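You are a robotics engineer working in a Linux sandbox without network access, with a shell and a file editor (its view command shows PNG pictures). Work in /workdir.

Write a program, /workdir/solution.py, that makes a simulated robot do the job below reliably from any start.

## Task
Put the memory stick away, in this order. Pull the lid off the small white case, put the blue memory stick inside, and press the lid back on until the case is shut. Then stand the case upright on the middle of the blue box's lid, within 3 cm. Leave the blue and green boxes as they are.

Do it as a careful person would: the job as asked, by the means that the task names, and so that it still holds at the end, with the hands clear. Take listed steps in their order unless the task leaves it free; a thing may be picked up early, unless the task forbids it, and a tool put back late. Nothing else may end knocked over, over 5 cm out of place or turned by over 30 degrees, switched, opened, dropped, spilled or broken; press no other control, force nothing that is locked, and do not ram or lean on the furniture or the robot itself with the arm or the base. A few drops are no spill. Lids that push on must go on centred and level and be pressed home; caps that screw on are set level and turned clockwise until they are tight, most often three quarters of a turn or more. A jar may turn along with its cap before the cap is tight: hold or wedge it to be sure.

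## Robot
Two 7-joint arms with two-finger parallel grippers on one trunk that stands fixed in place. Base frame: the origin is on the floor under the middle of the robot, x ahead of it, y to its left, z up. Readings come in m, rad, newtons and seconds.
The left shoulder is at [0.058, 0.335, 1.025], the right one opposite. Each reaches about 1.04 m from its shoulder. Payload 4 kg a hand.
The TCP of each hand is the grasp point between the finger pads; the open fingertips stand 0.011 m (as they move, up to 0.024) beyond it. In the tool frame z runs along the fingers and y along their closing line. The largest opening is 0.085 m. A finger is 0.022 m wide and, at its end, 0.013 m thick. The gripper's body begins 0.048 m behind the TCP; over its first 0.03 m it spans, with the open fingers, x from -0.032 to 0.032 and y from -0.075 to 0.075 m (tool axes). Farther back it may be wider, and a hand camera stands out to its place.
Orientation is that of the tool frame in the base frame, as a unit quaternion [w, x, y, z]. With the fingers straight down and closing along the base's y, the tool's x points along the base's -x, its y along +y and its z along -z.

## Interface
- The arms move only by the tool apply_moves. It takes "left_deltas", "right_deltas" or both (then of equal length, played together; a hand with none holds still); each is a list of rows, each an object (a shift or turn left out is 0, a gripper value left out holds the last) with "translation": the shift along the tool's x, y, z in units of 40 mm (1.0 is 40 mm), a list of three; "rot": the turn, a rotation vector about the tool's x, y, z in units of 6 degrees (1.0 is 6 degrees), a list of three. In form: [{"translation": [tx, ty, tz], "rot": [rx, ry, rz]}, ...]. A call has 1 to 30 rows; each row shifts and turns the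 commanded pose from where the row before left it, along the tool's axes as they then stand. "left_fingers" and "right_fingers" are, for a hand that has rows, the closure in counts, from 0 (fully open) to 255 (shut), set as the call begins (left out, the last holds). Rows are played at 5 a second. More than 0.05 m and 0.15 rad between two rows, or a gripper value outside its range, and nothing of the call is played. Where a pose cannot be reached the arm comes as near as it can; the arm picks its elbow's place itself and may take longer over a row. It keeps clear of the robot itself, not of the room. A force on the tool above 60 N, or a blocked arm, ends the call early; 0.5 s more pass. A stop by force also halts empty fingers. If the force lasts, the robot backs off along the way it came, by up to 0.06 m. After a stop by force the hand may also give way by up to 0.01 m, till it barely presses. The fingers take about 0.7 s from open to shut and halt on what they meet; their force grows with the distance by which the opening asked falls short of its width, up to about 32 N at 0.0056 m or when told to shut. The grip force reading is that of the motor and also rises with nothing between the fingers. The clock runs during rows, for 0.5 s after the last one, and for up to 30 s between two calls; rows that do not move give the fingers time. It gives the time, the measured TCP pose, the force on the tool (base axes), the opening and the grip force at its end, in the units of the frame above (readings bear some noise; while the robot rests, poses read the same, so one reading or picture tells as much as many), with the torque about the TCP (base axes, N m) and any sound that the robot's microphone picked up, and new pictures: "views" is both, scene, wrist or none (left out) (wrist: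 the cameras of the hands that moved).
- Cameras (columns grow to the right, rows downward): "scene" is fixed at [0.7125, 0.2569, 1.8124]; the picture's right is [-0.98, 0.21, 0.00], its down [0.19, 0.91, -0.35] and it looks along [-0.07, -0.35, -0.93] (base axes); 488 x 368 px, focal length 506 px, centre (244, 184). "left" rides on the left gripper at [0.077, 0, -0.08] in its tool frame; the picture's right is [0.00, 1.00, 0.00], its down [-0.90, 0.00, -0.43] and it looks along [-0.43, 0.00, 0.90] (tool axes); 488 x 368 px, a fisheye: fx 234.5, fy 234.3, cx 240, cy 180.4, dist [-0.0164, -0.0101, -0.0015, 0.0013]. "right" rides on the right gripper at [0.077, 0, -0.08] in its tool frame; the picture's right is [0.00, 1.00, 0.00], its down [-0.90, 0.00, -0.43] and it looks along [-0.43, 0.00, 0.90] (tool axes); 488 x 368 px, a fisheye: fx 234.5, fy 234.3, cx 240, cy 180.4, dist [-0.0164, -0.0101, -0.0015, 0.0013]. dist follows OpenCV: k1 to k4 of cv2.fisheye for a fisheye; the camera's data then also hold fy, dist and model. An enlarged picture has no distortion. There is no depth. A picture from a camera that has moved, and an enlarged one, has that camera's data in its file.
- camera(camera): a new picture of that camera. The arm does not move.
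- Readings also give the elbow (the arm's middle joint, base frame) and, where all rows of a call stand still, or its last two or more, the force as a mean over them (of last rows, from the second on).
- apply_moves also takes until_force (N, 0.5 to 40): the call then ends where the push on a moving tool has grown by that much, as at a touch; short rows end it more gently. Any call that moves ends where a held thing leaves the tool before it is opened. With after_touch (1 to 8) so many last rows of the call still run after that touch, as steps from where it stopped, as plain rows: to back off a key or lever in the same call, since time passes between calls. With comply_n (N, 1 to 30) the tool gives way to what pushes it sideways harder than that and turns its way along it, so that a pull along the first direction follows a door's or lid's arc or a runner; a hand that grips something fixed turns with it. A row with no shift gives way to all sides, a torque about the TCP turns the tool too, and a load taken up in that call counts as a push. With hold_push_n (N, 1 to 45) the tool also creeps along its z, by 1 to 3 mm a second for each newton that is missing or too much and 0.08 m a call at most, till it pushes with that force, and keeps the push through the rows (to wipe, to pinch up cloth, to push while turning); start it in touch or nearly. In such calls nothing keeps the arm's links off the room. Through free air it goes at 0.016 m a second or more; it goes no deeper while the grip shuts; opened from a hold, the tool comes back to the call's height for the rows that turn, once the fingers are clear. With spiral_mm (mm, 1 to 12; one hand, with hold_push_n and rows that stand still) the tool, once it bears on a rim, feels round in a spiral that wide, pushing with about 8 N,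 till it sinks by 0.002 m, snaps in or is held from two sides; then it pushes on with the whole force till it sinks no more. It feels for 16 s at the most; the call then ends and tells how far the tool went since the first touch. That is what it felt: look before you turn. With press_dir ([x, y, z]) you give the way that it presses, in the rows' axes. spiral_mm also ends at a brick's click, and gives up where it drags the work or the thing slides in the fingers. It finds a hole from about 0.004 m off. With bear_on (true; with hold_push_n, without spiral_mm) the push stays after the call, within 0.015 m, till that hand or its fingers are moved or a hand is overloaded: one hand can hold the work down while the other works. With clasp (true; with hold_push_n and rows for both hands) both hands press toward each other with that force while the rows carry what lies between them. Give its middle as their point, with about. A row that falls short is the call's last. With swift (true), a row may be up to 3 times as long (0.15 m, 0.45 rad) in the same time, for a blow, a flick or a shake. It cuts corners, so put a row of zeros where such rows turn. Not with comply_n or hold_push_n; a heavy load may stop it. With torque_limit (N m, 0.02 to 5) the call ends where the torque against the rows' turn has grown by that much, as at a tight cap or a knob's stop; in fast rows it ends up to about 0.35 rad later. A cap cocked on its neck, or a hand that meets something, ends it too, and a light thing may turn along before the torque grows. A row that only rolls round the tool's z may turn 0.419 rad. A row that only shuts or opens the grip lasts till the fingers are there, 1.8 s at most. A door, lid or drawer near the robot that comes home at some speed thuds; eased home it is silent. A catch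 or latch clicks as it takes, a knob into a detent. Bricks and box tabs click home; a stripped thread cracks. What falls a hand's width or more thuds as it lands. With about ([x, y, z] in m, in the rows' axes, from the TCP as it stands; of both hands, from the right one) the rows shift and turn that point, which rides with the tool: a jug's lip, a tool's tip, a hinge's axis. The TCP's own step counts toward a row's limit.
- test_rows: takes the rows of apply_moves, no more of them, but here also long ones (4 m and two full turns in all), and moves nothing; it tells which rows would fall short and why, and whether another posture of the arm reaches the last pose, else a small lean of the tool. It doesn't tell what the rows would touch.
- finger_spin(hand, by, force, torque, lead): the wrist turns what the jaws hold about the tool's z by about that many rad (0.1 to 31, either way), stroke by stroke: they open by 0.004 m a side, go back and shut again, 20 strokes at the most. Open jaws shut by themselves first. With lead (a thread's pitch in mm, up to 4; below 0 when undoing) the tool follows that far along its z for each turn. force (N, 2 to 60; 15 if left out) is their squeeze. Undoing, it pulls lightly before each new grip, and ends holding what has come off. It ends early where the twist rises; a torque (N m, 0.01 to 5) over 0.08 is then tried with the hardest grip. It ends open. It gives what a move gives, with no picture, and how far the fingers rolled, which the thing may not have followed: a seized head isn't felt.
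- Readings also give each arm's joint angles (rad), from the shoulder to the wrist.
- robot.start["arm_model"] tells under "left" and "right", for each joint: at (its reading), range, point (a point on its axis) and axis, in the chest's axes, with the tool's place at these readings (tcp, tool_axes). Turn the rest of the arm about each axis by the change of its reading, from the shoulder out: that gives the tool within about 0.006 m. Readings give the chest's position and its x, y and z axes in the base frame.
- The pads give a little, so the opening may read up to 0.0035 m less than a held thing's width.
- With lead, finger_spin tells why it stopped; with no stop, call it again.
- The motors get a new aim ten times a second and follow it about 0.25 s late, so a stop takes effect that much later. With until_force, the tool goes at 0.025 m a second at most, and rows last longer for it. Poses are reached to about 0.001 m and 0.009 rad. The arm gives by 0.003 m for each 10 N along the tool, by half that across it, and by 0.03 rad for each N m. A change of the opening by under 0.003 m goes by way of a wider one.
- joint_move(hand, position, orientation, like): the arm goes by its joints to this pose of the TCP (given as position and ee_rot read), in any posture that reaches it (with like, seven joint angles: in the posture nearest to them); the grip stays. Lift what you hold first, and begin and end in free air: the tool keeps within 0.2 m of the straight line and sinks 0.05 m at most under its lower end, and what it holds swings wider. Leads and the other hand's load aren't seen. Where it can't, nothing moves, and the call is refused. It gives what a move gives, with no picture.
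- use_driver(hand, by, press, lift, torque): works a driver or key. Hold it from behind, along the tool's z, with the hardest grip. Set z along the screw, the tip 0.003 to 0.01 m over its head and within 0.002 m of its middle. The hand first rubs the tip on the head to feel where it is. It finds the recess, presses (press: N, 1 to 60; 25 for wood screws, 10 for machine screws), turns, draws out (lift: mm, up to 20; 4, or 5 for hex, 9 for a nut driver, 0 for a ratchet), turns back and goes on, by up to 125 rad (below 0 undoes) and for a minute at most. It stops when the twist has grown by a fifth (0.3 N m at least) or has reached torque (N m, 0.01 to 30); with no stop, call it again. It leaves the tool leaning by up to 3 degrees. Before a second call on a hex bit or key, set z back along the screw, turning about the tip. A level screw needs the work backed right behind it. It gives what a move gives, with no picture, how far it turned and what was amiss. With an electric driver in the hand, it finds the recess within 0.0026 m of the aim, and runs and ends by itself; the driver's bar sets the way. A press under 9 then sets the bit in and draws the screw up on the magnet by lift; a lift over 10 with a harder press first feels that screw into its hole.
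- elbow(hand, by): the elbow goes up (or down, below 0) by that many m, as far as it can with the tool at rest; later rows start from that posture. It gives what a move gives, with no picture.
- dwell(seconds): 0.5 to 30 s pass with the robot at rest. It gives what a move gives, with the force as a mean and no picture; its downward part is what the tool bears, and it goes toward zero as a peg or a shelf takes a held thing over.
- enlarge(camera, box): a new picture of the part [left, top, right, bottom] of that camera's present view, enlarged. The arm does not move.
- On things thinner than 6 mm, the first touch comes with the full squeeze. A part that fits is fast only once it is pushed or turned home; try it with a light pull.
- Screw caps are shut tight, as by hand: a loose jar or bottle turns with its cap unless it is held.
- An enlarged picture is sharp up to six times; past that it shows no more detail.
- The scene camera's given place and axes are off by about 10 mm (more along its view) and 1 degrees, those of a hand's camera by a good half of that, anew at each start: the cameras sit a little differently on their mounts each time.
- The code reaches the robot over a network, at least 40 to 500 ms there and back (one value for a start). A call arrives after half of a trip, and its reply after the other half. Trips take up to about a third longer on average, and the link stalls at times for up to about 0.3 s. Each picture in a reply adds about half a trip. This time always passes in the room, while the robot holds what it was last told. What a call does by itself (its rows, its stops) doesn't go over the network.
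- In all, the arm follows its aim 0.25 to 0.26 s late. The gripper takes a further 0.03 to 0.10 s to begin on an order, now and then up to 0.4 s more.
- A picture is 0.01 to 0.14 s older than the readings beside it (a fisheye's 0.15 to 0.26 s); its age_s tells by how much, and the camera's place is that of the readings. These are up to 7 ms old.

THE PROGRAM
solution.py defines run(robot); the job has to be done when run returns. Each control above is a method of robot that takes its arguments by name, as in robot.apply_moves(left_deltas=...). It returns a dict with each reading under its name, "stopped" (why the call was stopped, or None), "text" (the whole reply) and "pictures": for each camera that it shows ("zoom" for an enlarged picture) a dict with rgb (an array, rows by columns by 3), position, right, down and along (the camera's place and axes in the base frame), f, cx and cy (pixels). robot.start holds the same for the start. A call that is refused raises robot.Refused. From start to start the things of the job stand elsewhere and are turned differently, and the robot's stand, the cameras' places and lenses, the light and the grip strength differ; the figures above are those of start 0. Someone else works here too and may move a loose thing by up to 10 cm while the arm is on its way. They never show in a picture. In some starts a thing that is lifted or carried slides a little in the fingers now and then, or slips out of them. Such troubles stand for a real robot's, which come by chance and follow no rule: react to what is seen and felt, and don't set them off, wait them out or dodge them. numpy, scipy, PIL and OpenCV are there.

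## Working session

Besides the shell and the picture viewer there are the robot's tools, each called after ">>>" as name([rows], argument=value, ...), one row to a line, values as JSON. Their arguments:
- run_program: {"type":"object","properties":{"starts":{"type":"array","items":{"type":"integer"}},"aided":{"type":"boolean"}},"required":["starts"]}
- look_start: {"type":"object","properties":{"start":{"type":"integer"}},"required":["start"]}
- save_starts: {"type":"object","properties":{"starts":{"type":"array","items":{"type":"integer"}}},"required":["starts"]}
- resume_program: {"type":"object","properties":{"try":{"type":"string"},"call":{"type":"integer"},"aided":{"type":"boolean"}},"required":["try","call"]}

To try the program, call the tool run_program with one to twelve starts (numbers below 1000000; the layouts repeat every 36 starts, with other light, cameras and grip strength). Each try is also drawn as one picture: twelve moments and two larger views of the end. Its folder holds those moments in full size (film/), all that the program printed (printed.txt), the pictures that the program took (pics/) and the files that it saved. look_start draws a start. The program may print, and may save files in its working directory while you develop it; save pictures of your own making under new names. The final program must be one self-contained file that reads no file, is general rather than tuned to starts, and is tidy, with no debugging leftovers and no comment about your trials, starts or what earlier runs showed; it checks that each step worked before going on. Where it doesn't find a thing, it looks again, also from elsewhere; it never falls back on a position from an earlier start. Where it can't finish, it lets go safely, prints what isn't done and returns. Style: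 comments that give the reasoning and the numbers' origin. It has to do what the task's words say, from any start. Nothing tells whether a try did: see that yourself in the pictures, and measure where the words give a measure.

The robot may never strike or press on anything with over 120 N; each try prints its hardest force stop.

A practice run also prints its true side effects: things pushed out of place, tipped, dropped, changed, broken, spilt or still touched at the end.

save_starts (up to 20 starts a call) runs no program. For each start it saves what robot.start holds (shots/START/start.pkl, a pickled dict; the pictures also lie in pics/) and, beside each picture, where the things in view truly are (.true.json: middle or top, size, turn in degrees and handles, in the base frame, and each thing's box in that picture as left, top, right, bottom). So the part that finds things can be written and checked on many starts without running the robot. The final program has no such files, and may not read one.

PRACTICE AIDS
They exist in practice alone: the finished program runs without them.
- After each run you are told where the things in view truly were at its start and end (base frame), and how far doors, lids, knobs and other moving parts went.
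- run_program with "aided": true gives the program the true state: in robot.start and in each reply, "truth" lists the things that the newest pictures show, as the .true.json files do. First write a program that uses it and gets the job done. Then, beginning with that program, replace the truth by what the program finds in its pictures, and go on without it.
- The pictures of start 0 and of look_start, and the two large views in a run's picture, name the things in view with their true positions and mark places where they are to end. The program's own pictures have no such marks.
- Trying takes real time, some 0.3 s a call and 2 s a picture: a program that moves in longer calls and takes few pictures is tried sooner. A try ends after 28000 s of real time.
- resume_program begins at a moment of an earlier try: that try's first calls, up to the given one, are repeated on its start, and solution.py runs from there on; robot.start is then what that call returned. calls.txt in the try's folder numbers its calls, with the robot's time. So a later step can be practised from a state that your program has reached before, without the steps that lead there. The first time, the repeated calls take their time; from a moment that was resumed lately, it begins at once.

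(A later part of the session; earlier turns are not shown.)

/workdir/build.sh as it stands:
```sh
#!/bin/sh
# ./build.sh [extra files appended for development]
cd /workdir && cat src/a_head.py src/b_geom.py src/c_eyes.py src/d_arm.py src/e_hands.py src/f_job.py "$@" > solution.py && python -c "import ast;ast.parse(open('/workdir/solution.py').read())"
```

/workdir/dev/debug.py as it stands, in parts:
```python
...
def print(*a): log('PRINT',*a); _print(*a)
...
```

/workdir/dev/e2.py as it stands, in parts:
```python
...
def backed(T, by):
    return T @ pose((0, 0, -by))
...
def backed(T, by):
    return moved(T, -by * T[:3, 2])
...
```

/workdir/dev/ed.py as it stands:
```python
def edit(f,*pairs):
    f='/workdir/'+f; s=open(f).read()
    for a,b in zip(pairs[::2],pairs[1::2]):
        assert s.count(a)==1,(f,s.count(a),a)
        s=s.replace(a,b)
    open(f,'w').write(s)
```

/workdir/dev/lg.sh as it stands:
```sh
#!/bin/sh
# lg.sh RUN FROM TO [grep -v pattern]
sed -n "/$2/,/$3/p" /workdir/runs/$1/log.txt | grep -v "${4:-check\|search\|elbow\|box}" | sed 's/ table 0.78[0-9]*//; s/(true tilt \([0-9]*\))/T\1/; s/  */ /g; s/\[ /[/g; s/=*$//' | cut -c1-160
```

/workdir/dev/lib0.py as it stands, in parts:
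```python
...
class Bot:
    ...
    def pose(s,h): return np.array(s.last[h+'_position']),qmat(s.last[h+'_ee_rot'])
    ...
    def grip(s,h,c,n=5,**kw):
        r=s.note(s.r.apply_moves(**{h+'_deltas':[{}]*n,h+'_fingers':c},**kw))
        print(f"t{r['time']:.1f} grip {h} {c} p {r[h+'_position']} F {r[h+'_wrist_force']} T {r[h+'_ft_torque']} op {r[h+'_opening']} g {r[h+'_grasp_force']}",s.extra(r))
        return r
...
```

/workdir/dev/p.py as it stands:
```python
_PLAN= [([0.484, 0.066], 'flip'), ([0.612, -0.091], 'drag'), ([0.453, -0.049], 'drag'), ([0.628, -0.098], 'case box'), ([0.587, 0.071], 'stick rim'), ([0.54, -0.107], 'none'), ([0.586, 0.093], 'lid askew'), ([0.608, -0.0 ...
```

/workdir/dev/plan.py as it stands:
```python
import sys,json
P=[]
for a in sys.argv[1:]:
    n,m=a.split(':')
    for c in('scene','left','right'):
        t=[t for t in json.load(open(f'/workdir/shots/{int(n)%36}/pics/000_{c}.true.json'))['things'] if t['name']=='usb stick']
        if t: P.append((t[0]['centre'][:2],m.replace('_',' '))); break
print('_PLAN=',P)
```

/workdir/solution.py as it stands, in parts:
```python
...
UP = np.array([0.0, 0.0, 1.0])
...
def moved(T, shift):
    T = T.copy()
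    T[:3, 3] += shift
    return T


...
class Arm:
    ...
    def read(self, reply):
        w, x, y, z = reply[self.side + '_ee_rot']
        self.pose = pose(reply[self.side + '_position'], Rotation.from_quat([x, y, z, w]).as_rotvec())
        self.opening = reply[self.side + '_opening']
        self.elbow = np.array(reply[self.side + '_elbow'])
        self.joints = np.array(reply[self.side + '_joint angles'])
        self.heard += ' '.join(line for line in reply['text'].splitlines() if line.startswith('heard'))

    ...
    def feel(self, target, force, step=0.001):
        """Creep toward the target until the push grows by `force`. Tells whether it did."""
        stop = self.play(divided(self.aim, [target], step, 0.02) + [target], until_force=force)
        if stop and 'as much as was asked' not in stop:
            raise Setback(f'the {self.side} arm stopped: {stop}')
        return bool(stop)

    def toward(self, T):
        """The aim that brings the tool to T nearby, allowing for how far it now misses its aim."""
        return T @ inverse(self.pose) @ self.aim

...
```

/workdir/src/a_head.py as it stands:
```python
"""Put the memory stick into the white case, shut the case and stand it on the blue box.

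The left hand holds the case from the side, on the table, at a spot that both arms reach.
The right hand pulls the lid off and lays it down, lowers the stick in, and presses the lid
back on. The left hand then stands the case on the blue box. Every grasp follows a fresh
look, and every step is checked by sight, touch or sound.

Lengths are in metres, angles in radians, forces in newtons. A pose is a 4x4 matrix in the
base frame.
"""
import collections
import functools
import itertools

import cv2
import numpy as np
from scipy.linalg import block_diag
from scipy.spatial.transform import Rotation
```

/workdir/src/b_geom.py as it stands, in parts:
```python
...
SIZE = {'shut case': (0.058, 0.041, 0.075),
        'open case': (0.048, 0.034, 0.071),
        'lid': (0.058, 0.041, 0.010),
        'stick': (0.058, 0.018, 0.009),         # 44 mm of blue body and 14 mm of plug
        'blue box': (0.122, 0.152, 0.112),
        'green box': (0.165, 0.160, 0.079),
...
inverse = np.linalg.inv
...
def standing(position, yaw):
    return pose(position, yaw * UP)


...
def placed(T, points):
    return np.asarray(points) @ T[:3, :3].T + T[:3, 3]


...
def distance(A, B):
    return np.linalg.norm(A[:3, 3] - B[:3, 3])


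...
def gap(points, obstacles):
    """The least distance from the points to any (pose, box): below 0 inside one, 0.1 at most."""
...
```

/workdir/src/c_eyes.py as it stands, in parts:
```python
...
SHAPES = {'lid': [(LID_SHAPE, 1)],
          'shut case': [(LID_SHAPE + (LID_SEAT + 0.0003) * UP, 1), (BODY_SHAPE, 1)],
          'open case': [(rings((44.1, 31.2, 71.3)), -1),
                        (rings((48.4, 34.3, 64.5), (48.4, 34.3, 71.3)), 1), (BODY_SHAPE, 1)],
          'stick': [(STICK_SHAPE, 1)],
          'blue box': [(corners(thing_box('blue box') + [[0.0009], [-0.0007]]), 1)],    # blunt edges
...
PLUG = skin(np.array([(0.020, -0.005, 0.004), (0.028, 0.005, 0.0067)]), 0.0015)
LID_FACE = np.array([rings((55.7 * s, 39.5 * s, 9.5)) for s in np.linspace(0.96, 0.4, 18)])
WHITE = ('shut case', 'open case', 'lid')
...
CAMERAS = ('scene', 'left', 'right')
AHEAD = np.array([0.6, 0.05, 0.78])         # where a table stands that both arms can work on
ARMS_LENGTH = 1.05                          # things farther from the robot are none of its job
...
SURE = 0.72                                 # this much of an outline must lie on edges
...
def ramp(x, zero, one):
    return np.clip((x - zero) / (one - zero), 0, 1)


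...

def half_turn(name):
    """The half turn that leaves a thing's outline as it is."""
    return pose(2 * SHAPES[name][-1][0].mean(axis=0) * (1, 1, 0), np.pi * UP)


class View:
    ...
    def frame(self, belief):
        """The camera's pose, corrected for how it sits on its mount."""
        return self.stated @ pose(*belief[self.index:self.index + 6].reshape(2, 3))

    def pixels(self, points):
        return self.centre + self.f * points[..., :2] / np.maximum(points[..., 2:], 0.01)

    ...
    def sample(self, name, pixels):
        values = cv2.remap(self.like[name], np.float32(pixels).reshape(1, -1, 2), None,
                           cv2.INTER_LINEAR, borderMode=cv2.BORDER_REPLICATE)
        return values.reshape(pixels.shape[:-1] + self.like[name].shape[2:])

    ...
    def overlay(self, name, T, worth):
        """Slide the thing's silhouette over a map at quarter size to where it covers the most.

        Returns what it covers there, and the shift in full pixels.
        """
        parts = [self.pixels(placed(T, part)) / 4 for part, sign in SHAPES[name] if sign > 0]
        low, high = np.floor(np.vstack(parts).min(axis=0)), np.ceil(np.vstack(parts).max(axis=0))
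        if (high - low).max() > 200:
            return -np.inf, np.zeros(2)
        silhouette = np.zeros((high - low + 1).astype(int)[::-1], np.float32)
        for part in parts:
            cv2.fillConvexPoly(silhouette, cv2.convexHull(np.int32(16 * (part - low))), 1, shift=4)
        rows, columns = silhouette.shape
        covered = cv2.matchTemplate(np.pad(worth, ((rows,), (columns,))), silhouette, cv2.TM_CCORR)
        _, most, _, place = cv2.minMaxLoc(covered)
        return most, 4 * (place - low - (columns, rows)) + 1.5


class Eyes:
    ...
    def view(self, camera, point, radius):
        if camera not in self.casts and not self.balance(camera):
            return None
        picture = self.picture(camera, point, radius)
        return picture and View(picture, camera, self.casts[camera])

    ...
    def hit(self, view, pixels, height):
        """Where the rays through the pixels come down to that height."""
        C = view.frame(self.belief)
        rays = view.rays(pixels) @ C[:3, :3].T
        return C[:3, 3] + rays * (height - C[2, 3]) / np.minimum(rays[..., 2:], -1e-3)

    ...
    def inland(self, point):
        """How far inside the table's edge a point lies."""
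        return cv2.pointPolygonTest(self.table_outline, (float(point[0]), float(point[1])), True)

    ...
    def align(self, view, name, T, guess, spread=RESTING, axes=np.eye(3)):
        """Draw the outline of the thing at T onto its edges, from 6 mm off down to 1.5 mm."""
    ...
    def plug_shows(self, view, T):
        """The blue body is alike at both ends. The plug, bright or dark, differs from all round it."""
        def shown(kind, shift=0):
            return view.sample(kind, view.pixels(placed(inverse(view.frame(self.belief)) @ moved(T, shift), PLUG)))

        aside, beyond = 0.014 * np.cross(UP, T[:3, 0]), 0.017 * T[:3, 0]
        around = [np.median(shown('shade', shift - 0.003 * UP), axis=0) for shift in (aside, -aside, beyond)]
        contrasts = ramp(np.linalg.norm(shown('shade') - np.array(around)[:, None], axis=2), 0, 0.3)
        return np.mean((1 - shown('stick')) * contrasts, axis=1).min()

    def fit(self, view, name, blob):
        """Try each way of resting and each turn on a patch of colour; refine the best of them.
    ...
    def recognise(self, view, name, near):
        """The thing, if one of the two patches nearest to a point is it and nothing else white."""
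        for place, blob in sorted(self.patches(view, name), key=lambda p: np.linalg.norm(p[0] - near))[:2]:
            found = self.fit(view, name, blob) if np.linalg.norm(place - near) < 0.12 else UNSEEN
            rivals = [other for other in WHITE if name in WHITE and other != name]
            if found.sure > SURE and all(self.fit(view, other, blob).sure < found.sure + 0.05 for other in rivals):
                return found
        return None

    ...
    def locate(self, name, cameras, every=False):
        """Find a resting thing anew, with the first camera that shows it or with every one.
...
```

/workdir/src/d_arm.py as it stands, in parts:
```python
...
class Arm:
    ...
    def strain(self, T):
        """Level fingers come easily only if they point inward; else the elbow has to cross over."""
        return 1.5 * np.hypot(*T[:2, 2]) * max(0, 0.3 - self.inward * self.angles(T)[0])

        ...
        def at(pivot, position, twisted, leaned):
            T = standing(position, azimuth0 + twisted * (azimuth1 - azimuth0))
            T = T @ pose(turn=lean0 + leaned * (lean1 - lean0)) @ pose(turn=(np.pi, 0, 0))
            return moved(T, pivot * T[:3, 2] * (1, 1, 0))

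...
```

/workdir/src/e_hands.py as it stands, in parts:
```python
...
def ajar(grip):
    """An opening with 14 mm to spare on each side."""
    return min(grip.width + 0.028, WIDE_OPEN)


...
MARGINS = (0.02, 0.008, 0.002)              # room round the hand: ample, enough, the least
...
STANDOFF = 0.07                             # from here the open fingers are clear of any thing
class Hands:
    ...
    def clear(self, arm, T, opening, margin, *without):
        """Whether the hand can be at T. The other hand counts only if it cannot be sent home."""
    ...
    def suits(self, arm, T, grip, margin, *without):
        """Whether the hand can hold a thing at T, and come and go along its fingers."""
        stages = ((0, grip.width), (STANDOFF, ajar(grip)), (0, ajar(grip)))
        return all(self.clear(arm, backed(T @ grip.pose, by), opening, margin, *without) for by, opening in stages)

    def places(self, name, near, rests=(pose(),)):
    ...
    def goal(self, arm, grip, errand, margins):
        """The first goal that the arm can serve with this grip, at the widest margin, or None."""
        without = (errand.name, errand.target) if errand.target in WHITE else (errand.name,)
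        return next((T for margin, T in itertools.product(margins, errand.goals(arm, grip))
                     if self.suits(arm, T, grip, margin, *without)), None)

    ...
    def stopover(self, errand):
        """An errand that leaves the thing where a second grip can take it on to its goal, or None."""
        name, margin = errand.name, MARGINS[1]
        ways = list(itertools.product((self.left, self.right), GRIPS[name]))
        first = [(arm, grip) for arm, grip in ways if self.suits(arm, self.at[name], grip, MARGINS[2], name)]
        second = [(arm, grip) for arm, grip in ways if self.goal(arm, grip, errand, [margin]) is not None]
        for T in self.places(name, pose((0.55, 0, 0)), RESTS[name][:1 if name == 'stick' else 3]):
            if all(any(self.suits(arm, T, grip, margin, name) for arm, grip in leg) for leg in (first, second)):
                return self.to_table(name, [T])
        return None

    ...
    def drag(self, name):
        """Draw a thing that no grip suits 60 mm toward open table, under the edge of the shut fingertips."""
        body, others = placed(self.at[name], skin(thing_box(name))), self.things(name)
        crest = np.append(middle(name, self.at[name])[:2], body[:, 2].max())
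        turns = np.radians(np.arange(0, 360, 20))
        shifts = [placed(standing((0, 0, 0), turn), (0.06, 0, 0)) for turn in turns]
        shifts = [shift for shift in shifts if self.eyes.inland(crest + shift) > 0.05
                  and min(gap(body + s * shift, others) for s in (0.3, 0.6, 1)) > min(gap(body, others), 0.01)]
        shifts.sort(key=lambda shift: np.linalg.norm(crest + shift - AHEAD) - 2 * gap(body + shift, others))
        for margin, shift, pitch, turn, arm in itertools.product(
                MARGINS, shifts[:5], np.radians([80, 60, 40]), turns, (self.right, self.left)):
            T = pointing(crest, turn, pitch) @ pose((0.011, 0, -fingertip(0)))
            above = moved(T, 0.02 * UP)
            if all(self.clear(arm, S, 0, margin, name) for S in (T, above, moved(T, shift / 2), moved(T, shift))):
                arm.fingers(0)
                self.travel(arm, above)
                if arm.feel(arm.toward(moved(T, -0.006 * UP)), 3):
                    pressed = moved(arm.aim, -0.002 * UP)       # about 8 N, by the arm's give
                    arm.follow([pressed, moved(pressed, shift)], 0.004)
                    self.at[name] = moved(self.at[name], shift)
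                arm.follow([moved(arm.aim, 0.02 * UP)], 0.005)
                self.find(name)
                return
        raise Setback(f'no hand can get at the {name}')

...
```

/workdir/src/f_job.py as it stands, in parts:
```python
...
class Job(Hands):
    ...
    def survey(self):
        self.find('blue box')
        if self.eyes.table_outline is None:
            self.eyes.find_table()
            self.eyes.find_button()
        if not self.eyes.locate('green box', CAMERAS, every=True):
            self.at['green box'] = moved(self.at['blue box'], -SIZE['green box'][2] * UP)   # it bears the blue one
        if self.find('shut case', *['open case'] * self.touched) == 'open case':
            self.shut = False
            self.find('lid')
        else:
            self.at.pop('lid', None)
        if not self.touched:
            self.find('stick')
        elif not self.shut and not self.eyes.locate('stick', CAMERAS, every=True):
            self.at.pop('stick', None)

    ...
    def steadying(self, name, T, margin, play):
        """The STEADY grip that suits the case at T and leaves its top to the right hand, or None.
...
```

```bash
cd /workdir/dev; python - <<'E'
from ed import edit
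edit('src/e_hands.py',
"""                if arm.feel(arm.toward(moved(T, -0.006 * UP)), 3):
""","""                if arm.feel(arm.toward(moved(T, -0.014 * UP)), 3):      # to the floor of an upturned lid
""")
E
cd ..; ./build.sh; sed -n 1,200p dev/sim.py; awk 'length>110' solution.py | wc -l; awk 'length>120' solution.py | wc -l
```

```text
# planning only: the arms go where they are told and the eyes know the truth
import sys,pickle,json,time,types,traceback
exec(''.join(open('/workdir/src/'+f).read() for f in('a_head.py','b_geom.py','c_eyes.py','d_arm.py','e_hands.py','f_job.py')))
class Refused(Exception): pass
def make(n,mode,seed):
    start=pickle.load(open(f'/workdir/shots/{n}/start.pkl','rb')); tr={}
    for c in CAMERAS:
        for t in json.load(open(f'/workdir/shots/{n}/pics/000_{c}.true.json'))['things']: tr[t['name']]=t
    J=Job(types.SimpleNamespace(start=start,Refused=Refused,camera=lambda camera:start)); E=J.eyes; E.belief[18]=.785
    tint,b=tints(start['pictures']['scene']['rgb'][120:260,170:330]); E.casts['scene']=np.median(tint[(b>np.percentile(b,60))&(b<np.percentile(b,90))],0)-WOOD; E.find_table()
    c=np.array(tr['small case']['centre'])*(1,1,0)+.785*UP; s=tr['usb stick']
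    W={'shut case':standing(c,np.radians(107)),'blue box':standing(c+(.15,-.134,.079),np.radians(112)),'green box':standing(c+(.155,-.154,0),np.radians(112)),
       'button':pose(c+(.2,.2,0)),'stick':standing(np.array(s['centre'])*(1,1,0)+.785*UP,np.radians(s['yaw']))}
    rng=np.random.default_rng(seed); J.L=[]
    def scatter(name,r,rests,yaw):
        for _ in range(500):
            T0=J.at[name]; T=standing((T0[:3,3]+rng.uniform(-r,r,3))*(1,1,0)+.785*UP,bearing(T0[:3,0])+rng.uniform(-yaw,yaw))@rests[rng.integers(len(rests))]
            if distance(T,T0)<r+.08 and E.inland(middle(name,T))>.025 and gap(placed(T,skin(thing_box(name))),J.things(name))>.012: J.at[name]=T; J.L.append('%s at %s yaw %.0f z %.1f'%(name,np.round(T[:2,3],3),np.degrees(bearing(T[:3,0])),T[2,2])); return
    J.at.update(W)
    if mode=='moved': scatter('shut case',.075,[pose()],.2); scatter('stick',.075,[pose()],3)
    if mode=='stick': scatter('stick',.1,RESTS['stick'],3)
    if mode=='tumbled': scatter('shut case',.1,RESTS['shut case'][1:],3); J.shut=J.filled=J.touched=True; del J.at['stick']
    if mode=='open': J.at['open case']=J.at.pop('shut case'); scatter('open case',.1,RESTS['open case'][1:],3); J.at['lid']=pose((.63,-.1,.785)); scatter('lid',.1,[pose()],3); J.touched=True
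    if mode=='near':
        s0=J.at.pop('stick'); J.at['open case']=J.at.pop('shut case'); J.at['open case']=next(T for T in J.places('open case',J.at['open case']) if J.steadying('open case',T,.03,.3)); J.touched=True
        J.at['stick']=J.at['lid']=J.at['open case']; del J.at['lid']; scatter('stick',.07,RESTS['stick'][:2],3); J.at['lid']=J.at['open case']; scatter('lid',.07,RESTS['lid'],3)
    if mode=='far':
        del J.at['stick']; J.at['open case']=J.at.pop('shut case'); J.at['open case']=next(T for T in J.places('open case',J.at['open case']) if J.steadying('open case',T,.03,.3)); J.touched=True
        J.at['lid']=J.places('lid',J.at['open case'])[0]; J.at['stick']=pose((.7,0,.785)); scatter('stick',.17,RESTS['stick'][:2],3)
    if mode=='lid':
        J.at['open case']=J.at.pop('shut case'); del J.at['stick']; J.at['open case']=next(T for T in J.places('open case',J.at['open case']) if J.steadying('open case',T,.03,.3)); J.at['lid']=moved(J.at['open case'],(.02,-.06,0))
        scatter('lid',.15,RESTS['lid'][1:],3); J.touched=True
    def locate(name,cams,every=False):
        return float(name in J.at)
    E.locate=locate; E.glimpse=lambda *a:None; E.stick_inside=lambda c:True; E.touched_table=lambda h:None; J.tap=lambda *a:.86
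    for arm in(J.left,J.right):
        def play(poses,opening=None,arm=arm,**k):
            arm.pose=arm.aim=poses[-1]; arm.heard='snap'; w=placed(arm.pose,(0,0,-.31)); d=w-arm.shoulder; L=np.linalg.norm(d); a=(.42**2-.31**2+L*L)/2/L
            u=UP-.6*arm.inward*np.array([0,1,0])*np.hypot(*arm.pose[:2,2]); u=u-d*(u@d)/L/L; arm.elbow=arm.shoulder+d*a/L+u/np.linalg.norm(u)*np.sqrt(max(.42**2-a*a,0))
            if opening is not None: arm.opening=opening or (arm.grip.width if arm.grip else 0)
        arm.play=play; arm.wait=arm.raise_elbow=lambda:None; arm.can_follow=lambda p:True; arm.wound_up=lambda:False
        arm.feel=lambda T,f,s=0,arm=arm:(arm.play([moved(T,{2.5:.012,3:.0}.get(f,0)*UP)]),f!=4)[1]
        arm.unwind=lambda arm=arm:(J.L.append('UNWIND'),arm.play([arm.home]))
    g=J.grasp
    def grasp(arm,name,grip): J.L.append('%s:%s#%s'%(arm.side[0],name[:5],''.join(str(i) for i,h in enumerate(GRIPS[name]) if h is grip))); return g(arm,name,grip)
    d=J.drag; J.drag=lambda n:(J.L.append('DRAG%d'%len(J.L)),d(n))
    J.grasp=grasp; return J
def one(a):
    J=make(*a); t=time.process_time(); ok=False
    for k in range(3):
        try: J.work(); ok=True; break
        except Setback as s: J.L.append('!'+str(s)); J.let_go()
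    return a,ok,J.L,time.process_time()-t
if __name__=='__main__':
    import multiprocessing as mp
    for mode in sys.argv[1].split(','):
        jobs=[(n,mode,n+100*k) for n in (map(int,sys.argv[3].split(',')) if len(sys.argv)>3 else range(36)) for k in range(int(sys.argv[2]))]
        P=mp.Pool(2); R=P.map(one,jobs,1); P.close(); print(mode,sum(r[1] for r in R),'of',len(R),'cpu mean %.0f max %.0f'%(np.mean([r[3] for r in R]),max(r[3] for r in R)))
        for a,ok,L,t in R:
            if not ok or any(l[0] in'!U' for l in L) or len(sys.argv)>3: print(' ',a[0],a[2],ok,'%.0fs'%t,' '.join(dict.fromkeys(L))[:230])
19
2
```

```bash
cd /workdir; grep -n '.\{111,\}' src/*.py | cut -c1-170; sed -n 274,286p src/c_eyes.py; python -m pyflakes solution.py 2>&1 | head; python - <<'E'
import re,ast
s=open('/workdir/solution.py').read(); t=ast.parse(s)
names=[n.name for n in ast.walk(t) if isinstance(n,(ast.FunctionDef,ast.ClassDef))]+[x.id for n in t.body if isinstance(n,ast.Assign) for g in n.targets for x in ast.walk(g) if isinstance(x,ast.Name)]
print([n for n in names if len(re.findall(r'\b'+n+r'\b',s))<2])
E
```

```text
src/c_eyes.py:137:        hulls = [cv2.convexHull(np.float32(self.pixels(placed(T, part)))) for part, sign in SHAPES[name] if sign > 0]
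src/c_eyes.py:290:                if np.hypot(*place[:2]) < ARMS_LENGTH and area * (distance(view.stated, pose(place)) / view.f) ** 2 > 0.02 ** 2:
src/c_eyes.py:370:            light = view.sample('shade', view.pixels(placed(inverse(view.frame(self.belief)) @ T, LID_FACE)))[..., 2]
src/c_eyes.py:380:            return view.sample(kind, view.pixels(placed(inverse(view.frame(self.belief)) @ moved(T, shift), PLUG)))
src/c_eyes.py:399:            covered, shift = view.overlay(name, to_camera @ moved(T, self.hit(view, pixel, inner[2]) - inner), worth)
src/c_eyes.py:413:        fits = [self.align(view, name, T, moved(T, -rise * UP)) for covered, T, rise, _ in guesses if covered >= needed]
src/c_eyes.py:440:            if found.sure > SURE and all(self.fit(view, other, blob).sure < found.sure + 0.05 for other in rivals):
src/c_eyes.py:523:        guesses = [tool @ pose(sag * down + across * np.cross(down, (0, 1, 0)), (0, turn, 0)) @ inverse(tool) @ T
src/d_arm.py:149:        heights = min(start[2, 3], goal[2, 3]) + np.array([0, 0.02, 0.04, 0.07, 0.1, 0.14, 0.18, 0.22, 0.26, 0.3])
src/e_hands.py:105:        return all(self.clear(arm, backed(T @ grip.pose, by), opening, margin, *without) for by, opening in stages)
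src/e_hands.py:117:                cost = np.hypot(*(point - near[:3, 3])[:2]) + 2 * max(0, 0.11 - inland) + 5 * max(0, 0.075 - room)
src/e_hands.py:118:                found += [(cost + 0.05 * abs(np.sin(turn)) + 0.001 * abs(turn), standing(point, heading + turn))
src/e_hands.py:142:        options = [(squeeze + rank // 2 * 0.5 + 0.5 * (arm is not usual) + arm.strain(start @ grip.pose), arm, grip, margin)
src/e_hands.py:163:            if all(any(self.suits(arm, T, grip, margin, name) for arm, grip in leg) for leg in (first, second)):
src/e_hands.py:306:                  and min(gap(body + s * shift, others) for s in (0.3, 0.6, 1)) > min(gap(body, others), 0.01)]
src/e_hands.py:312:            if all(self.clear(arm, S, 0, margin, name) for S in (T, above, moved(T, shift / 2), moved(T, shift))):
src/f_job.py:44:            self.at['green box'] = moved(self.at['blue box'], -SIZE['green box'][2] * UP)   # it bears the blue one
src/f_job.py:77:            spots = (T for room in ((0.03, 0.3), (0.02, 0.42)) for T in places if self.steadying(name, T, *room))
src/f_job.py:180:        return [moved(facing, AHEAD + (-nearer, 0, height)) for height in (0.18, 0.25) for nearer in (0, 0.05)]
        rays = view.rays(pixels) @ C[:3, :3].T
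        return C[:3, 3] + rays * (height - C[2, 3]) / np.minimum(rays[..., 2:], -1e-3)

    def find_table(self):
        """The table's outline is the hull of the wood, since things on it only make holes."""
        view = View(self.robot.camera(camera='scene')['pictures']['scene'], 'scene', self.casts['scene'])
        wood = view.blobs('wood')[0][0]
        hull = cv2.convexHull(cv2.findNonZero(np.uint8(wood)))[:, 0]
        self.table_outline = np.float32(self.hit(view, hull, self.table)[:, :2])

    def find_button(self):
        """The red stop button, 0.1 m above the table, is only something to keep clear of."""
        for camera in CAMERAS:
python3.13: No module named pyflakes
[]
```

```bash
cd /workdir/dev; python - <<'E'
from ed import edit
edit('src/c_eyes.py',
"""        hulls = [cv2.convexHull(np.float32(self.pixels(placed(T, part)))) for part, sign in SHAPES[name] if sign > 0]
""","""        hulls = [cv2.convexHull(np.float32(self.pixels(placed(T, part)))) for part in solids_of(name)]
""",
"""        parts = [self.pixels(placed(T, part)) / 4 for part, sign in SHAPES[name] if sign > 0]
""","""        parts = [self.pixels(placed(T, part)) / 4 for part in solids_of(name)]
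""",
"""def half_turn(name):""","""def solids_of(name):
    return [part for part, sign in SHAPES[name] if sign > 0]


def half_turn(name):""",
"""                if np.hypot(*place[:2]) < ARMS_LENGTH and area * (distance(view.stated, pose(place)) / view.f) ** 2 > 0.02 ** 2:
""","""                width = np.sqrt(area) * distance(view.stated, pose(place)) / view.f
                if np.hypot(*place[:2]) < ARMS_LENGTH and width > 0.02:
""",
"""    def find_table(self):""","""    def shown(self, view, kind, points):
        \"\"\"What one of the view's maps holds at these points of the base frame.\"\"\"
        return view.sample(kind, view.pixels(placed(inverse(view.frame(self.belief)), points)))

    def find_table(self):""",
"""            light = view.sample('shade', view.pixels(placed(inverse(view.frame(self.belief)) @ T, LID_FACE)))[..., 2]
""","""            light = self.shown(view, 'shade', placed(T, LID_FACE))[..., 2]
""",
"""        def shown(kind, shift=0):
            return view.sample(kind, view.pixels(placed(inverse(view.frame(self.belief)) @ moved(T, shift), PLUG)))

        aside, beyond = 0.014 * np.cross(UP, T[:3, 0]), 0.017 * T[:3, 0]
        around = [np.median(shown('shade', shift - 0.003 * UP), axis=0) for shift in (aside, -aside, beyond)]
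        contrasts = ramp(np.linalg.norm(shown('shade') - np.array(around)[:, None], axis=2), 0, 0.3)
        return np.mean((1 - shown('stick')) * contrasts, axis=1).min()
""","""        plug, aside, beyond = placed(T, PLUG), 0.014 * np.cross(UP, T[:3, 0]), 0.017 * T[:3, 0]
        around = np.array([np.median(self.shown(view, 'shade', plug + shift - 0.003 * UP), axis=0)
                           for shift in (aside, -aside, beyond)])
        contrasts = ramp(np.linalg.norm(self.shown(view, 'shade', plug) - around[:, None], axis=2), 0, 0.3)
        return np.mean((1 - self.shown(view, 'stick', plug)) * contrasts, axis=1).min()
""",
"""            covered, shift = view.overlay(name, to_camera @ moved(T, self.hit(view, pixel, inner[2]) - inner), worth)
""","""            there = moved(T, self.hit(view, pixel, inner[2]) - inner)
            covered, shift = view.overlay(name, to_camera @ there, worth)
""",
"""        fits = [self.align(view, name, T, moved(T, -rise * UP)) for covered, T, rise, _ in guesses if covered >= needed]
""","""        fits = [self.align(view, name, T, moved(T, -rise * UP))
                for covered, T, rise, _ in guesses if covered >= needed]
""",
"""            rivals = [other for other in WHITE if name in WHITE and other != name]
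            if found.sure > SURE and all(self.fit(view, other, blob).sure < found.sure + 0.05 for other in rivals):
""","""            rivals = (self.fit(view, other, blob) for other in WHITE if name in WHITE and other != name)
            if found.sure > SURE and all(rival.sure < found.sure + 0.05 for rival in rivals):
""",
"""        guesses = [tool @ pose(sag * down + across * np.cross(down, (0, 1, 0)), (0, turn, 0)) @ inverse(tool) @ T
                   for sag, across, turn in itertools.product(
                       (0, 0.008, 0.016), (0, 0.008, -0.008), (0, 0.15, -0.15, 0.35, -0.35))]
""","""        slides = [pose(sag * down + across * np.cross(down, (0, 1, 0)), (0, turn, 0))
                  for sag, across, turn in itertools.product(
                      (0, 0.008, 0.016), (0, 0.008, -0.008), (0, 0.15, -0.15, 0.35, -0.35))]
        guesses = [tool @ slide @ inverse(tool) @ T for slide in slides]
""")
edit('src/d_arm.py',
"""        heights = min(start[2, 3], goal[2, 3]) + np.array([0, 0.02, 0.04, 0.07, 0.1, 0.14, 0.18, 0.22, 0.26, 0.3])
""","""        heights = min(start[2, 3], goal[2, 3]) + np.array([0, 2, 4, 7, 10, 14, 18, 22, 26, 30]) / 100
""")
edit('src/e_hands.py',
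"""        stages = ((0, grip.width), (STANDOFF, ajar(grip)), (0, ajar(grip)))
        return all(self.clear(arm, backed(T @ grip.pose, by), opening, margin, *without) for by, opening in stages)
""","""        return all(self.clear(arm, backed(T @ grip.pose, by), opening, margin, *without)
                   for by, opening in ((0, grip.width), (STANDOFF, ajar(grip)), (0, ajar(grip))))
""",
"""                cost = np.hypot(*(point - near[:3, 3])[:2]) + 2 * max(0, 0.11 - inland) + 5 * max(0, 0.075 - room)
                found += [(cost + 0.05 * abs(np.sin(turn)) + 0.001 * abs(turn), standing(point, heading + turn))
                          for turn in np.radians(np.arange(-180, 180, 22.5))]
""","""                cost = np.hypot(*(point - near[:3, 3])[:2])
                cost += 2 * max(0, 0.11 - inland) + 5 * max(0, 0.075 - room)
                for turn in np.radians(np.arange(-180, 180, 22.5)):
                    turning = 0.05 * abs(np.sin(turn)) + 0.001 * abs(turn)      # a half turn looks the same
                    found.append((cost + turning, standing(point, heading + turn)))
""",
"""        options = [(squeeze + rank // 2 * 0.5 + 0.5 * (arm is not usual) + arm.strain(start @ grip.pose), arm, grip, margin)
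                   for arm""","""        options = [(squeeze + 0.5 * (rank // 2 + (arm is not usual)) + arm.strain(start @ grip.pose),
                    arm, grip, margin)
                   for arm""",
"""        first = [(arm, grip) for arm, grip in ways if self.suits(arm, self.at[name], grip, MARGINS[2], name)]
        second = [(arm, grip) for arm, grip in ways if self.goal(arm, grip, errand, [margin]) is not None]
""","""        legs = ([(arm, grip) for arm, grip in ways if self.suits(arm, self.at[name], grip, MARGINS[2], name)],
                [(arm, grip) for arm, grip in ways if self.goal(arm, grip, errand, [margin]) is not None])
""",
"""for arm, grip in leg) for leg in (first, second)):""","""for arm, grip in leg) for leg in legs):""",
"""        shifts = [shift for shift in shifts if self.eyes.inland(crest + shift) > 0.05
                  and min(gap(body + s * shift, others) for s in (0.3, 0.6, 1)) > min(gap(body, others), 0.01)]
""","""        room = min(gap(body, others), 0.01)
        shifts = [shift for shift in shifts if self.eyes.inland(crest + shift) > 0.05
                  and all(gap(body + share * shift, others) > room for share in (0.3, 0.6, 1))]
""",
"""            if all(self.clear(arm, S, 0, margin, name) for S in (T, above, moved(T, shift / 2), moved(T, shift))):
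""","""            stages = (T, above, moved(T, shift / 2), moved(T, shift))
            if all(self.clear(arm, stage, 0, margin, name) for stage in stages):
""")
edit('src/f_job.py',
"""        if not self.eyes.locate('green box', CAMERAS, every=True):
            self.at['green box'] = moved(self.at['blue box'], -SIZE['green box'][2] * UP)   # it bears the blue one
""","""        if not self.eyes.locate('green box', CAMERAS, every=True):      # it bears the blue one
            self.at['green box'] = moved(self.at['blue box'], -SIZE['green box'][2] * UP)
""",
"""            spots = (T for room in ((0.03, 0.3), (0.02, 0.42)) for T in places if self.steadying(name, T, *room))
""","""            spots = (T for margin, play in ((0.03, 0.3), (0.02, 0.42))
                     for T in places if self.steadying(name, T, margin, play))
""",
"""        return [moved(facing, AHEAD + (-nearer, 0, height)) for height in (0.18, 0.25) for nearer in (0, 0.05)]
""","""        return [moved(facing, AHEAD + (x, 0, z)) for z in (0.18, 0.25) for x in (0, -0.05)]
""")
E
cd ..; ./build.sh; grep -n '.\{111,\}' src/*.py | cut -c1-170; cd dev; (OMP_NUM_THREADS=1 timeout 550 python sim.py plain,lid 1 2>&1 | tail -12)
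```

```text
plain 36 of 36 cpu mean 2 max 3
lid 36 of 36 cpu mean 2 max 3
```

```bash
cd /workdir; python dev/plan.py 13:lid_askew 1:flip 20:flip 50:lid_askew 52:lid_aside 38:flip 41:drag 45:case_high 46:case_box 47:stick_rim 58:lid_aside 61:flip > dev/p.py; ./build.sh dev/two.py dev/debug.py dev/p.py dev/drop.py; cat dev/two.py
```

```text
ATTEMPTS=4
```

>>> run_program(starts=[13,1,20,50,52,38,41,45,46,47,58,61], aided=true)

```text
start 13: the program ran to its end; ended at 550 s after 378 calls; force stops 0; side effects: none; picture: runs/027_start13/film.png
truly, at the start (base frame, m): small case middle [0.71, 0.085, 0.82], turned 107.0 degrees; usb stick middle [0.586, 0.093, 0.789], turned -137.0 degrees; box lid middle [0.86, -0.049, 0.963], turned 112.0 degrees; small case lid middle [0.71, 0.085, 0.855], turned 107.0 degrees
truly, at the end (base frame, m): small case middle [0.861, -0.048, 1.011], turned 120.0 degrees; usb stick middle [0.862, -0.048, 1.009], turned -77.0 degrees; box lid middle [0.86, -0.049, 0.963], turned 112.0 degrees; small case lid middle [0.861, -0.048, 1.046], turned 120.0 degrees; stop button middle [0.91, 0.284, 0.884], slid to 0.0 (shut 0.0, open 0.006)
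truly, parts that move: stop button slides from 0 (shut) to 6 (open) mm: 0 at the start, 0 to 0 on the way, 0 at the end
mode lid askew
Setback: staged drop.
Setback: the left arm stopped: stopped in row 15 (left hand): the held thing left the tool; the commanded pose is now the measured one.
Done: the stick is in the shut case, which stands on the blue box.
548 s, cpu 28

start 1: the program ran to its end; ended at 422 s after 384 calls; force stops 0; side effects: none; picture: runs/027_start1/film.png
truly, at the start (base frame, m): small case middle [0.675, 0.121, 0.82], turned 107.0 degrees; usb stick middle [0.484, 0.066, 0.789], turned 139.0 degrees; box lid middle [0.824, -0.014, 0.963], turned 112.0 degrees; small case lid middle [0.675, 0.121, 0.855], turned 107.0 degrees
truly, at the end (base frame, m): small case middle [0.509, 0.075, 0.82], turned 108.0 degrees; usb stick middle [0.546, -0.002, 0.789], turned -164.0 degrees; box lid middle [0.824, -0.014, 0.963], turned 112.0 degrees; stop button middle [0.875, 0.32, 0.884], slid to 0.0 (shut 0.0, open 0.006)
truly, parts that move: stop button slides from 0 (shut) to 6 (open) mm: 0 at the start, 0 to 0 on the way, 0 at the end
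mode flip
Setback: staged flip.
Setback: the right arm stopped: stopped in row 7 (right hand): the held thing left the tool; the commanded pose is now the measured one.
Setback: the right arm stopped: stopped in row 20 (right hand): the held thing left the tool; the commanded pose is now the measured one.
Setback: the right arm stopped: stopped in row 12 (right hand): the held thing left the tool; the commanded pose is now the measured one.
Not done: put the stick into the case, shut the case, stand the case on the blue box.
422 s, cpu 30

start 20: the program ran to its end; ended at 722 s after 453 calls; force stops 0; side effects: none; picture: runs/027_start20/film.png
truly, at the start (base frame, m): small case middle [0.675, 0.05, 0.82], turned 107.0 degrees; usb stick middle [0.529, -0.041, 0.789], turned -91.0 degrees; box lid middle [0.824, -0.084, 0.963], turned 113.0 degrees; small case lid middle [0.675, 0.05, 0.855], turned 107.0 degrees
truly, at the end (base frame, m): small case middle [0.827, -0.088, 1.011], turned 119.0 degrees; usb stick middle [0.825, -0.092, 1.009], turned 140.0 degrees; box lid middle [0.824, -0.084, 0.963], turned 113.0 degrees; small case lid middle [0.827, -0.088, 1.046], turned -61.0 degrees; stop button middle [0.875, 0.249, 0.884], slid to 0.0 (shut 0.0, open 0.006); box middle [0.824, -0.084, 0.912], turned 113.0 degrees
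truly, parts that move: stop button slides from 0 (shut) to 6 (open) mm: 0 at the start, 0 to 0 on the way, 0 at the end
mode flip
Setback: staged flip.
Setback: the right arm stopped: stopped in row 27 (right hand): the held thing left the tool; the commanded pose is now the measured one.
Done: the stick is in the shut case, which stands on the blue box.
719 s, cpu 35

start 50: the program ran to its end; ended at 474 s after 318 calls; force stops 0; side effects: none; picture: runs/027_start50/film.png
truly, at the start (base frame, m): small case middle [0.64, 0.085, 0.82], turned 107.0 degrees; usb stick middle [0.608, -0.099, 0.789], turned 62.0 degrees; box lid middle [0.789, -0.049, 0.963], turned 112.0 degrees
truly, at the end (base frame, m): small case middle [0.788, -0.046, 1.011], turned 120.0 degrees; usb stick middle [0.798, -0.054, 1.009], turned -87.0 degrees; box lid middle [0.789, -0.049, 0.963], turned 112.0 degrees; small case lid middle [0.788, -0.046, 1.046], turned 120.0 degrees; stop button middle [0.839, 0.284, 0.884], slid to 0.0 (shut 0.0, open 0.006); stop button box middle [0.852, 0.318, 0.827], turned 69.0 degrees; box middle [0.789, -0.049, 0.912], turned 112.0 degrees
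truly, parts that move: stop button slides from 0 (shut) to 6 (open) mm: 0 at the start, 0 to 0 on the way, 0 at the end
mode lid askew
Setback: staged drop.
Done: the stick is in the shut case, which stands on the blue box.
472 s, cpu 21

start 52: the program ran to its end; ended at 559 s after 369 calls; force stops 0; side effects: none; picture: runs/027_start52/film.png
truly, at the start (base frame, m): small case middle [0.64, 0.156, 0.82], turned 107.0 degrees; usb stick middle [0.558, -0.134, 0.789], turned -121.0 degrees; box lid middle [0.789, 0.022, 0.963], turned 113.0 degrees
truly, at the end (base frame, m): small case middle [0.79, 0.022, 1.011], turned 120.0 degrees; usb stick middle [0.792, 0.016, 1.008], turned 116.0 degrees; box lid middle [0.789, 0.022, 0.963], turned 113.0 degrees; stop button middle [0.839, 0.355, 0.884], slid to 0.0 (shut 0.0, open 0.006); small case lid middle [0.79, 0.022, 1.046], turned 120.0 degrees; stop button box middle [0.852, 0.389, 0.827], turned 69.0 degrees
truly, parts that move: stop button slides from 0 (shut) to 6 (open) mm: 0 at the start, 0 to 0 on the way, 0 at the end
mode lid aside
Setback: staged drop.
Done: the stick is in the shut case, which stands on the blue box.
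556 s, cpu 23

start 38: the program ran to its end; ended at 474 s after 354 calls; force stops 0; side effects: none; picture: runs/027_start38/film.png
truly, at the start (base frame, m): small case middle [0.675, 0.121, 0.82], turned 107.0 degrees; usb stick middle [0.566, -0.08, 0.789], turned -139.0 degrees; box lid middle [0.824, -0.014, 0.963], turned 112.0 degrees
truly, at the end (base frame, m): small case middle [0.825, -0.015, 1.011], turned 120.0 degrees; usb stick middle [0.825, -0.021, 1.009], turned 97.0 degrees; box lid middle [0.824, -0.014, 0.963], turned 112.0 degrees; stop button middle [0.875, 0.32, 0.884], slid to 0.0 (shut 0.0, open 0.006); small case lid middle [0.825, -0.015, 1.046], turned 119.0 degrees
truly, parts that move: stop button slides from 0 (shut) to 6 (open) mm: 0 at the start, 0 to 0 on the way, 0 at the end
mode flip
Setback: staged flip.
Done: the stick is in the shut case, which stands on the blue box.
473 s, cpu 21

start 41: the program ran to its end; ended at 590 s after 415 calls; force stops 0; side effects: none; picture: runs/027_start41/film.png
truly, at the start (base frame, m): small case middle [0.71, 0.156, 0.82], turned 107.0 degrees; usb stick middle [0.554, -0.059, 0.789], turned -144.0 degrees; box lid middle [0.86, 0.022, 0.963], turned 112.0 degrees
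truly, at the end (base frame, m): small case middle [0.857, 0.023, 1.011], turned 118.0 degrees; usb stick middle [0.858, 0.022, 1.009], turned -71.0 degrees; box lid middle [0.86, 0.022, 0.963], turned 113.0 degrees; stop button middle [0.91, 0.355, 0.884], slid to 0.0 (shut 0.0, open 0.006); small case lid middle [0.857, 0.023, 1.046], turned 120.0 degrees
truly, parts that move: stop button slides from 0 (shut) to 6 (open) mm: 0 at the start, 0 to 0 on the way, 0 at the end
mode drag
Setback: the left arm finds no free way.
Done: the stick is in the shut case, which stands on the blue box.
588 s, cpu 23

start 45: the program ran to its end; ended at 345 s after 266 calls; force stops 0; side effects: none; picture: runs/027_start45/film.png
truly, at the start (base frame, m): small case middle [0.675, 0.121, 0.82], turned 107.0 degrees; usb stick middle [0.54, -0.093, 0.789], turned 119.0 degrees; box lid middle [0.824, -0.014, 0.963], turned 113.0 degrees
truly, at the end (base frame, m): small case middle [0.824, -0.012, 1.011], turned -150.0 degrees; usb stick middle [0.828, -0.021, 1.009], turned 69.0 degrees; box lid middle [0.824, -0.014, 0.963], turned 113.0 degrees; stop button middle [0.875, 0.32, 0.884], slid to 0.0 (shut 0.0, open 0.006); small case lid middle [0.824, -0.012, 1.046], turned -150.0 degrees
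truly, parts that move: stop button slides from 0 (shut) to 6 (open) mm: 0 at the start, 0 to 0 on the way, 0 at the end
mode case high
Setback: staged drop.
Done: the stick is in the shut case, which stands on the blue box.
344 s, cpu 15

start 46: the program ran to its end; ended at 418 s after 272 calls; force stops 0; side effects: none; picture: runs/027_start46/film.png
truly, at the start (base frame, m): small case middle [0.64, 0.156, 0.82], turned 107.0 degrees; usb stick middle [0.499, -0.009, 0.789], turned 48.0 degrees; box lid middle [0.789, 0.022, 0.963], turned 112.0 degrees; small case lid middle [0.64, 0.156, 0.855], turned 107.0 degrees
truly, at the end (base frame, m): small case middle [0.79, 0.022, 1.011], turned 120.0 degrees; usb stick middle [0.791, 0.021, 1.006], turned -66.0 degrees; box lid middle [0.789, 0.022, 0.963], turned 112.0 degrees; stop button middle [0.839, 0.355, 0.884], slid to 0.0 (shut 0.0, open 0.006); small case lid middle [0.79, 0.022, 1.046], turned 120.0 degrees; stop button box middle [0.852, 0.389, 0.827], turned 69.0 degrees
truly, parts that move: stop button slides from 0 (shut) to 6 (open) mm: 0 at the start, 0 to 0 on the way, 0 at the end
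mode case box
Setback: staged drop.
Done: the stick is in the shut case, which stands on the blue box.
415 s, cpu 16

start 47: the program ran to its end; ended at 373 s after 299 calls; force stops 0; side effects: none; picture: runs/027_start47/film.png
truly, at the start (base frame, m): small case middle [0.71, 0.156, 0.82], turned 107.0 degrees; usb stick middle [0.667, 0.032, 0.789], turned 137.0 degrees; box lid middle [0.86, 0.022, 0.963], turned 112.0 degrees
truly, at the end (base frame, m): small case middle [0.86, 0.021, 1.011], turned 120.0 degrees; box lid middle [0.86, 0.022, 0.963], turned 113.0 degrees; stop button middle [0.91, 0.355, 0.884], slid to 0.0 (shut 0.0, open 0.006); small case lid middle [0.86, 0.021, 1.046], turned 119.0 degrees
truly, parts that move: stop button slides from 0 (shut) to 6 (open) mm: 0 at the start, 0 to 0 on the way, 0 at the end
mode stick rim
Setback: staged drop.
Done: the stick is in the shut case, which stands on the blue box.
372 s, cpu 18

start 58: the program ran to its end; ended at 451 s after 364 calls; force stops 0; side effects: none; picture: runs/027_start58/film.png
truly, at the start (base frame, m): small case middle [0.64, 0.085, 0.82], turned 107.0 degrees; usb stick middle [0.508, 0.008, 0.789], turned -166.0 degrees; box lid middle [0.789, -0.049, 0.963], turned 112.0 degrees; small case lid middle [0.64, 0.085, 0.855], turned 107.0 degrees; box middle [0.789, -0.049, 0.912], turned 112.0 degrees
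truly, at the end (base frame, m): small case middle [0.79, -0.049, 1.011], turned 119.0 degrees; usb stick middle [0.791, -0.052, 1.009], turned 131.0 degrees; box lid middle [0.789, -0.049, 0.963], turned 113.0 degrees; small case lid middle [0.79, -0.049, 1.046], turned 120.0 degrees; stop button middle [0.839, 0.284, 0.884], slid to 0.0 (shut 0.0, open 0.006); stop button box middle [0.852, 0.318, 0.827], turned 69.0 degrees; box middle [0.789, -0.049, 0.912], turned 113.0 degrees
truly, parts that move: stop button slides from 0 (shut) to 6 (open) mm: 0 at the start, 0 to 0 on the way, 0 at the end
mode lid aside
Setback: staged drop.
Done: the stick is in the shut case, which stands on the blue box.
450 s, cpu 25

start 61: the program ran to its end; ended at 559 s after 370 calls; force stops 0; side effects: none; picture: runs/027_start61/film.png
truly, at the start (base frame, m): small case middle [0.675, 0.05, 0.82], turned 107.0 degrees; usb stick middle [0.493, 0.029, 0.789], turned 135.0 degrees; box lid middle [0.824, -0.084, 0.963], turned 112.0 degrees; small case lid middle [0.675, 0.05, 0.855], turned 107.0 degrees
truly, at the end (base frame, m): small case middle [0.825, -0.083, 1.011], turned 120.0 degrees; usb stick middle [0.826, -0.084, 1.005], turned -51.0 degrees; box lid middle [0.824, -0.084, 0.963], turned 113.0 degrees; small case lid middle [0.825, -0.083, 1.046], turned -61.0 degrees; stop button middle [0.875, 0.249, 0.884], slid to 0.0 (shut 0.0, open 0.006); box middle [0.824, -0.084, 0.912], turned 113.0 degrees
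truly, parts that move: stop button slides from 0 (shut) to 6 (open) mm: 0 at the start, 0 to 0 on the way, 0 at the end
mode flip
Setback: staged flip.
Done: the stick is in the shut case, which stands on the blue box.
557 s, cpu 26
```

```bash
cd /workdir; dev/lg.sh 027_start1 "staged flip" "Not done" "check\|search\|elbow\|box\|open case\|lid" | cut -c1-150 | head -50
```

```text
[168 214s] PRINT Setback: staged flip.
[168 214s] let_go 
[174 227s] travel left [0.56 0.34 1.15] az -50 pitch 45 err [-1.5 -0.9 -0.8] tw -51 [-37, 13, -14, 90, -43, 69, 87] [0.13 0.39 1.44]
[174 227s] survey 
[198 227s] MERGE stick 3 [0.484 0.066] z0.785 yaw 139 tilt 0 ERR [0. 0.5 0.5] 0.0 T0 
[198 227s] fill_case 
[200 239s] travel right [0.66 -0.124 0.85 ] az 107 pitch 30 err [-0.6 2.4 -0.5] tw 88 [-16, 78, -40, 43, -18, 84, 111] [0.46 -0.45 1.11]
[211 247s] grasped True 0.0341 [0.3 0.3 0.4]
[215 254s] travel right [0.615 -0.142 0.831] az 108 pitch 30 err [-1. 2.2 -0.8] tw 89 [-21, 76, -40, 57, -17, 77, 116] [0.43 -0.48 1.13]
[218 259s] felt 2.5 [0.6142 -0.1407 0.8152] vs goal [-0.8 1.3 -0.2]
[226 263s] MERGE stick 3 [0.484 0.067] z0.785 yaw 139 tilt 0 ERR [0. 0.6 0.6] -0.1 T0 
[226 263s] grasp right stick grip [0] [0.5 0.053 0.81 ] az -41 pitch 90
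[229 271s] travel right [0.5 0.053 0.88 ] az -41 pitch 90 err [0.2 -0.2 0.4] tw -82 [65, 53, 53, 71, -41, 75, -55] [0.21 -0.03 1.28]
[238 280s] grasped True 0.0180 [1.4 0.4 0.1]
[240 281s] glimpse stick right v122 sure 1.00 [0.485 0.067] z0.801 yaw 140 tilt 0 ERR [0.8 -0.1 0.5] 0.6 T0 KEPT
[243 286s] STOPPED stopped in row 7 (right hand): the held thing left the tool; the commanded pose is now the measured one
[244 287s] PRINT Setback: the right arm stopped: stopped in row 7 (right hand): the held thing left the tool; the commanded pose is now the measured o
[244 287s] let_go 
[251 301s] travel right [0.56 -0.34 1.15] az 50 pitch 45 err [-0.1 -1. -0.7] tw 51 [-12, 13, 19, 90, -51, 75, 92] [0.15 -0.35 1.43]
[251 301s] survey 
[278 301s] MERGE stick 3 [0.484 0.07 ] z0.785 yaw 139 tilt 0 ERR [0.1 -0.2 0.6] -0.4 T0 
[278 301s] fill_case 
[281 301s] MERGE stick 3 [0.484 0.07 ] z0.785 yaw 139 tilt 0 ERR [0.1 -0.2 0.6] -0.4 T0 
[281 301s] grasp right stick grip [0] [0.5 0.056 0.81 ] az -41 pitch 90
[283 315s] travel right [0.5 0.056 0.88 ] az -41 pitch 90 err [-0.9 1.6 0.2] tw -83 [55, 47, 27, 70, -21, 68, -69] [0.24 -0.08 1.31]
[292 323s] grasped True 0.0180 [-0. 0.6 0.1]
[294 325s] glimpse stick right v158 sure 1.00 [0.485 0.07 ] z0.802 yaw 139 tilt 0 ERR [0.9 -0.5 0.5] -0.1 T0 KEPT
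[297 331s] STOPPED stopped in row 20 (right hand): the held thing left the tool; the commanded pose is now the measured one
[297 331s] ['heard: thud']
[298 332s] PRINT Setback: the right arm stopped: stopped in row 20 (right hand): the held thing left the tool; the commanded pose is now the measured 
[298 332s] let_go 
[304 344s] travel right [0.56 -0.34 1.15] az 50 pitch 45 err [-0.2 -1.7 0.3] tw 51 [5, 14, 41, 91, -56, 80, 96] [0.17 -0.33 1.43]
[304 344s] survey 
[330 344s] MERGE stick 3 [0.56 0.007] z0.785 yaw -157 tilt 0 ERR [0. 0.3 0.6] 0.3 T180 
[330 344s] fill_case 
[332 357s] travel left [0.585 -0.049 0.85 ] az -72 pitch 30 err [0.9 0.7 -1.8] tw -36 [-8, 59, -37, 103, -102, 22, 164] [0.42 0.38 1.25]
[343 365s] grasped True 0.0340 [-1. 0.7 -0.1]
[347 373s] travel left [0.504 0.091 0.831] az -73 pitch 30 err [0.6 -0.9 -1.2] tw -44 [-16, 52, -19, 122, -100, 44, 175] [0.38 0.43 1.28]
[350 378s] felt 2.5 [0.5037 0.091 0.8149] vs goal [-0.5 -0. -0.1]
[358 381s] MERGE stick 3 [0.56 0.007] z0.785 yaw -157 tilt 0 ERR [0.3 0.5 0.6] 0.2 T180 
[358 381s] grasp right stick grip [0] [0.58 0.016 0.81 ] az 23 pitch 90
[360 387s] travel left [0.56 0.34 1.15] az -50 pitch 45 err [1.8 -0.4 1.8] tw -51 [-18, 13, 11, 89, -48, 74, 91] [0.15 0.36 1.44]
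[362 394s] travel right [0.58 0.016 0.88 ] az 23 pitch 90 err [0. -3.4 -0.3] tw -11 [49, 54, 38, 60, -31, 75, 7] [0.29 -0.07 1.27]
[371 402s] grasped True 0.0178 [-0.4 0. 0.4]
[373 404s] glimpse stick right v205 sure 1.00 [0.561 0.006] z0.801 yaw -157 tilt 0 ERR [1.2 -0.2 0.4] 0.2 T180 KEPT
[376 409s] STOPPED stopped in row 12 (right hand): the held thing left the tool; the commanded pose is now the measured one
[376 409s] ['heard: thud']
[377 410s] PRINT Setback: the right arm stopped: stopped in row 12 (right hand): the held thing left the tool; the commanded pose is now the measured 
[377 410s] let_go 
[384 422s] travel right [0.56 -0.34 1.15] az 50 pitch 45 err [-0.3 0.6 0.6] tw 51 [-23, 13, 4, 89, -47, 73, 89] [0.14 -0.37 1.43]
```

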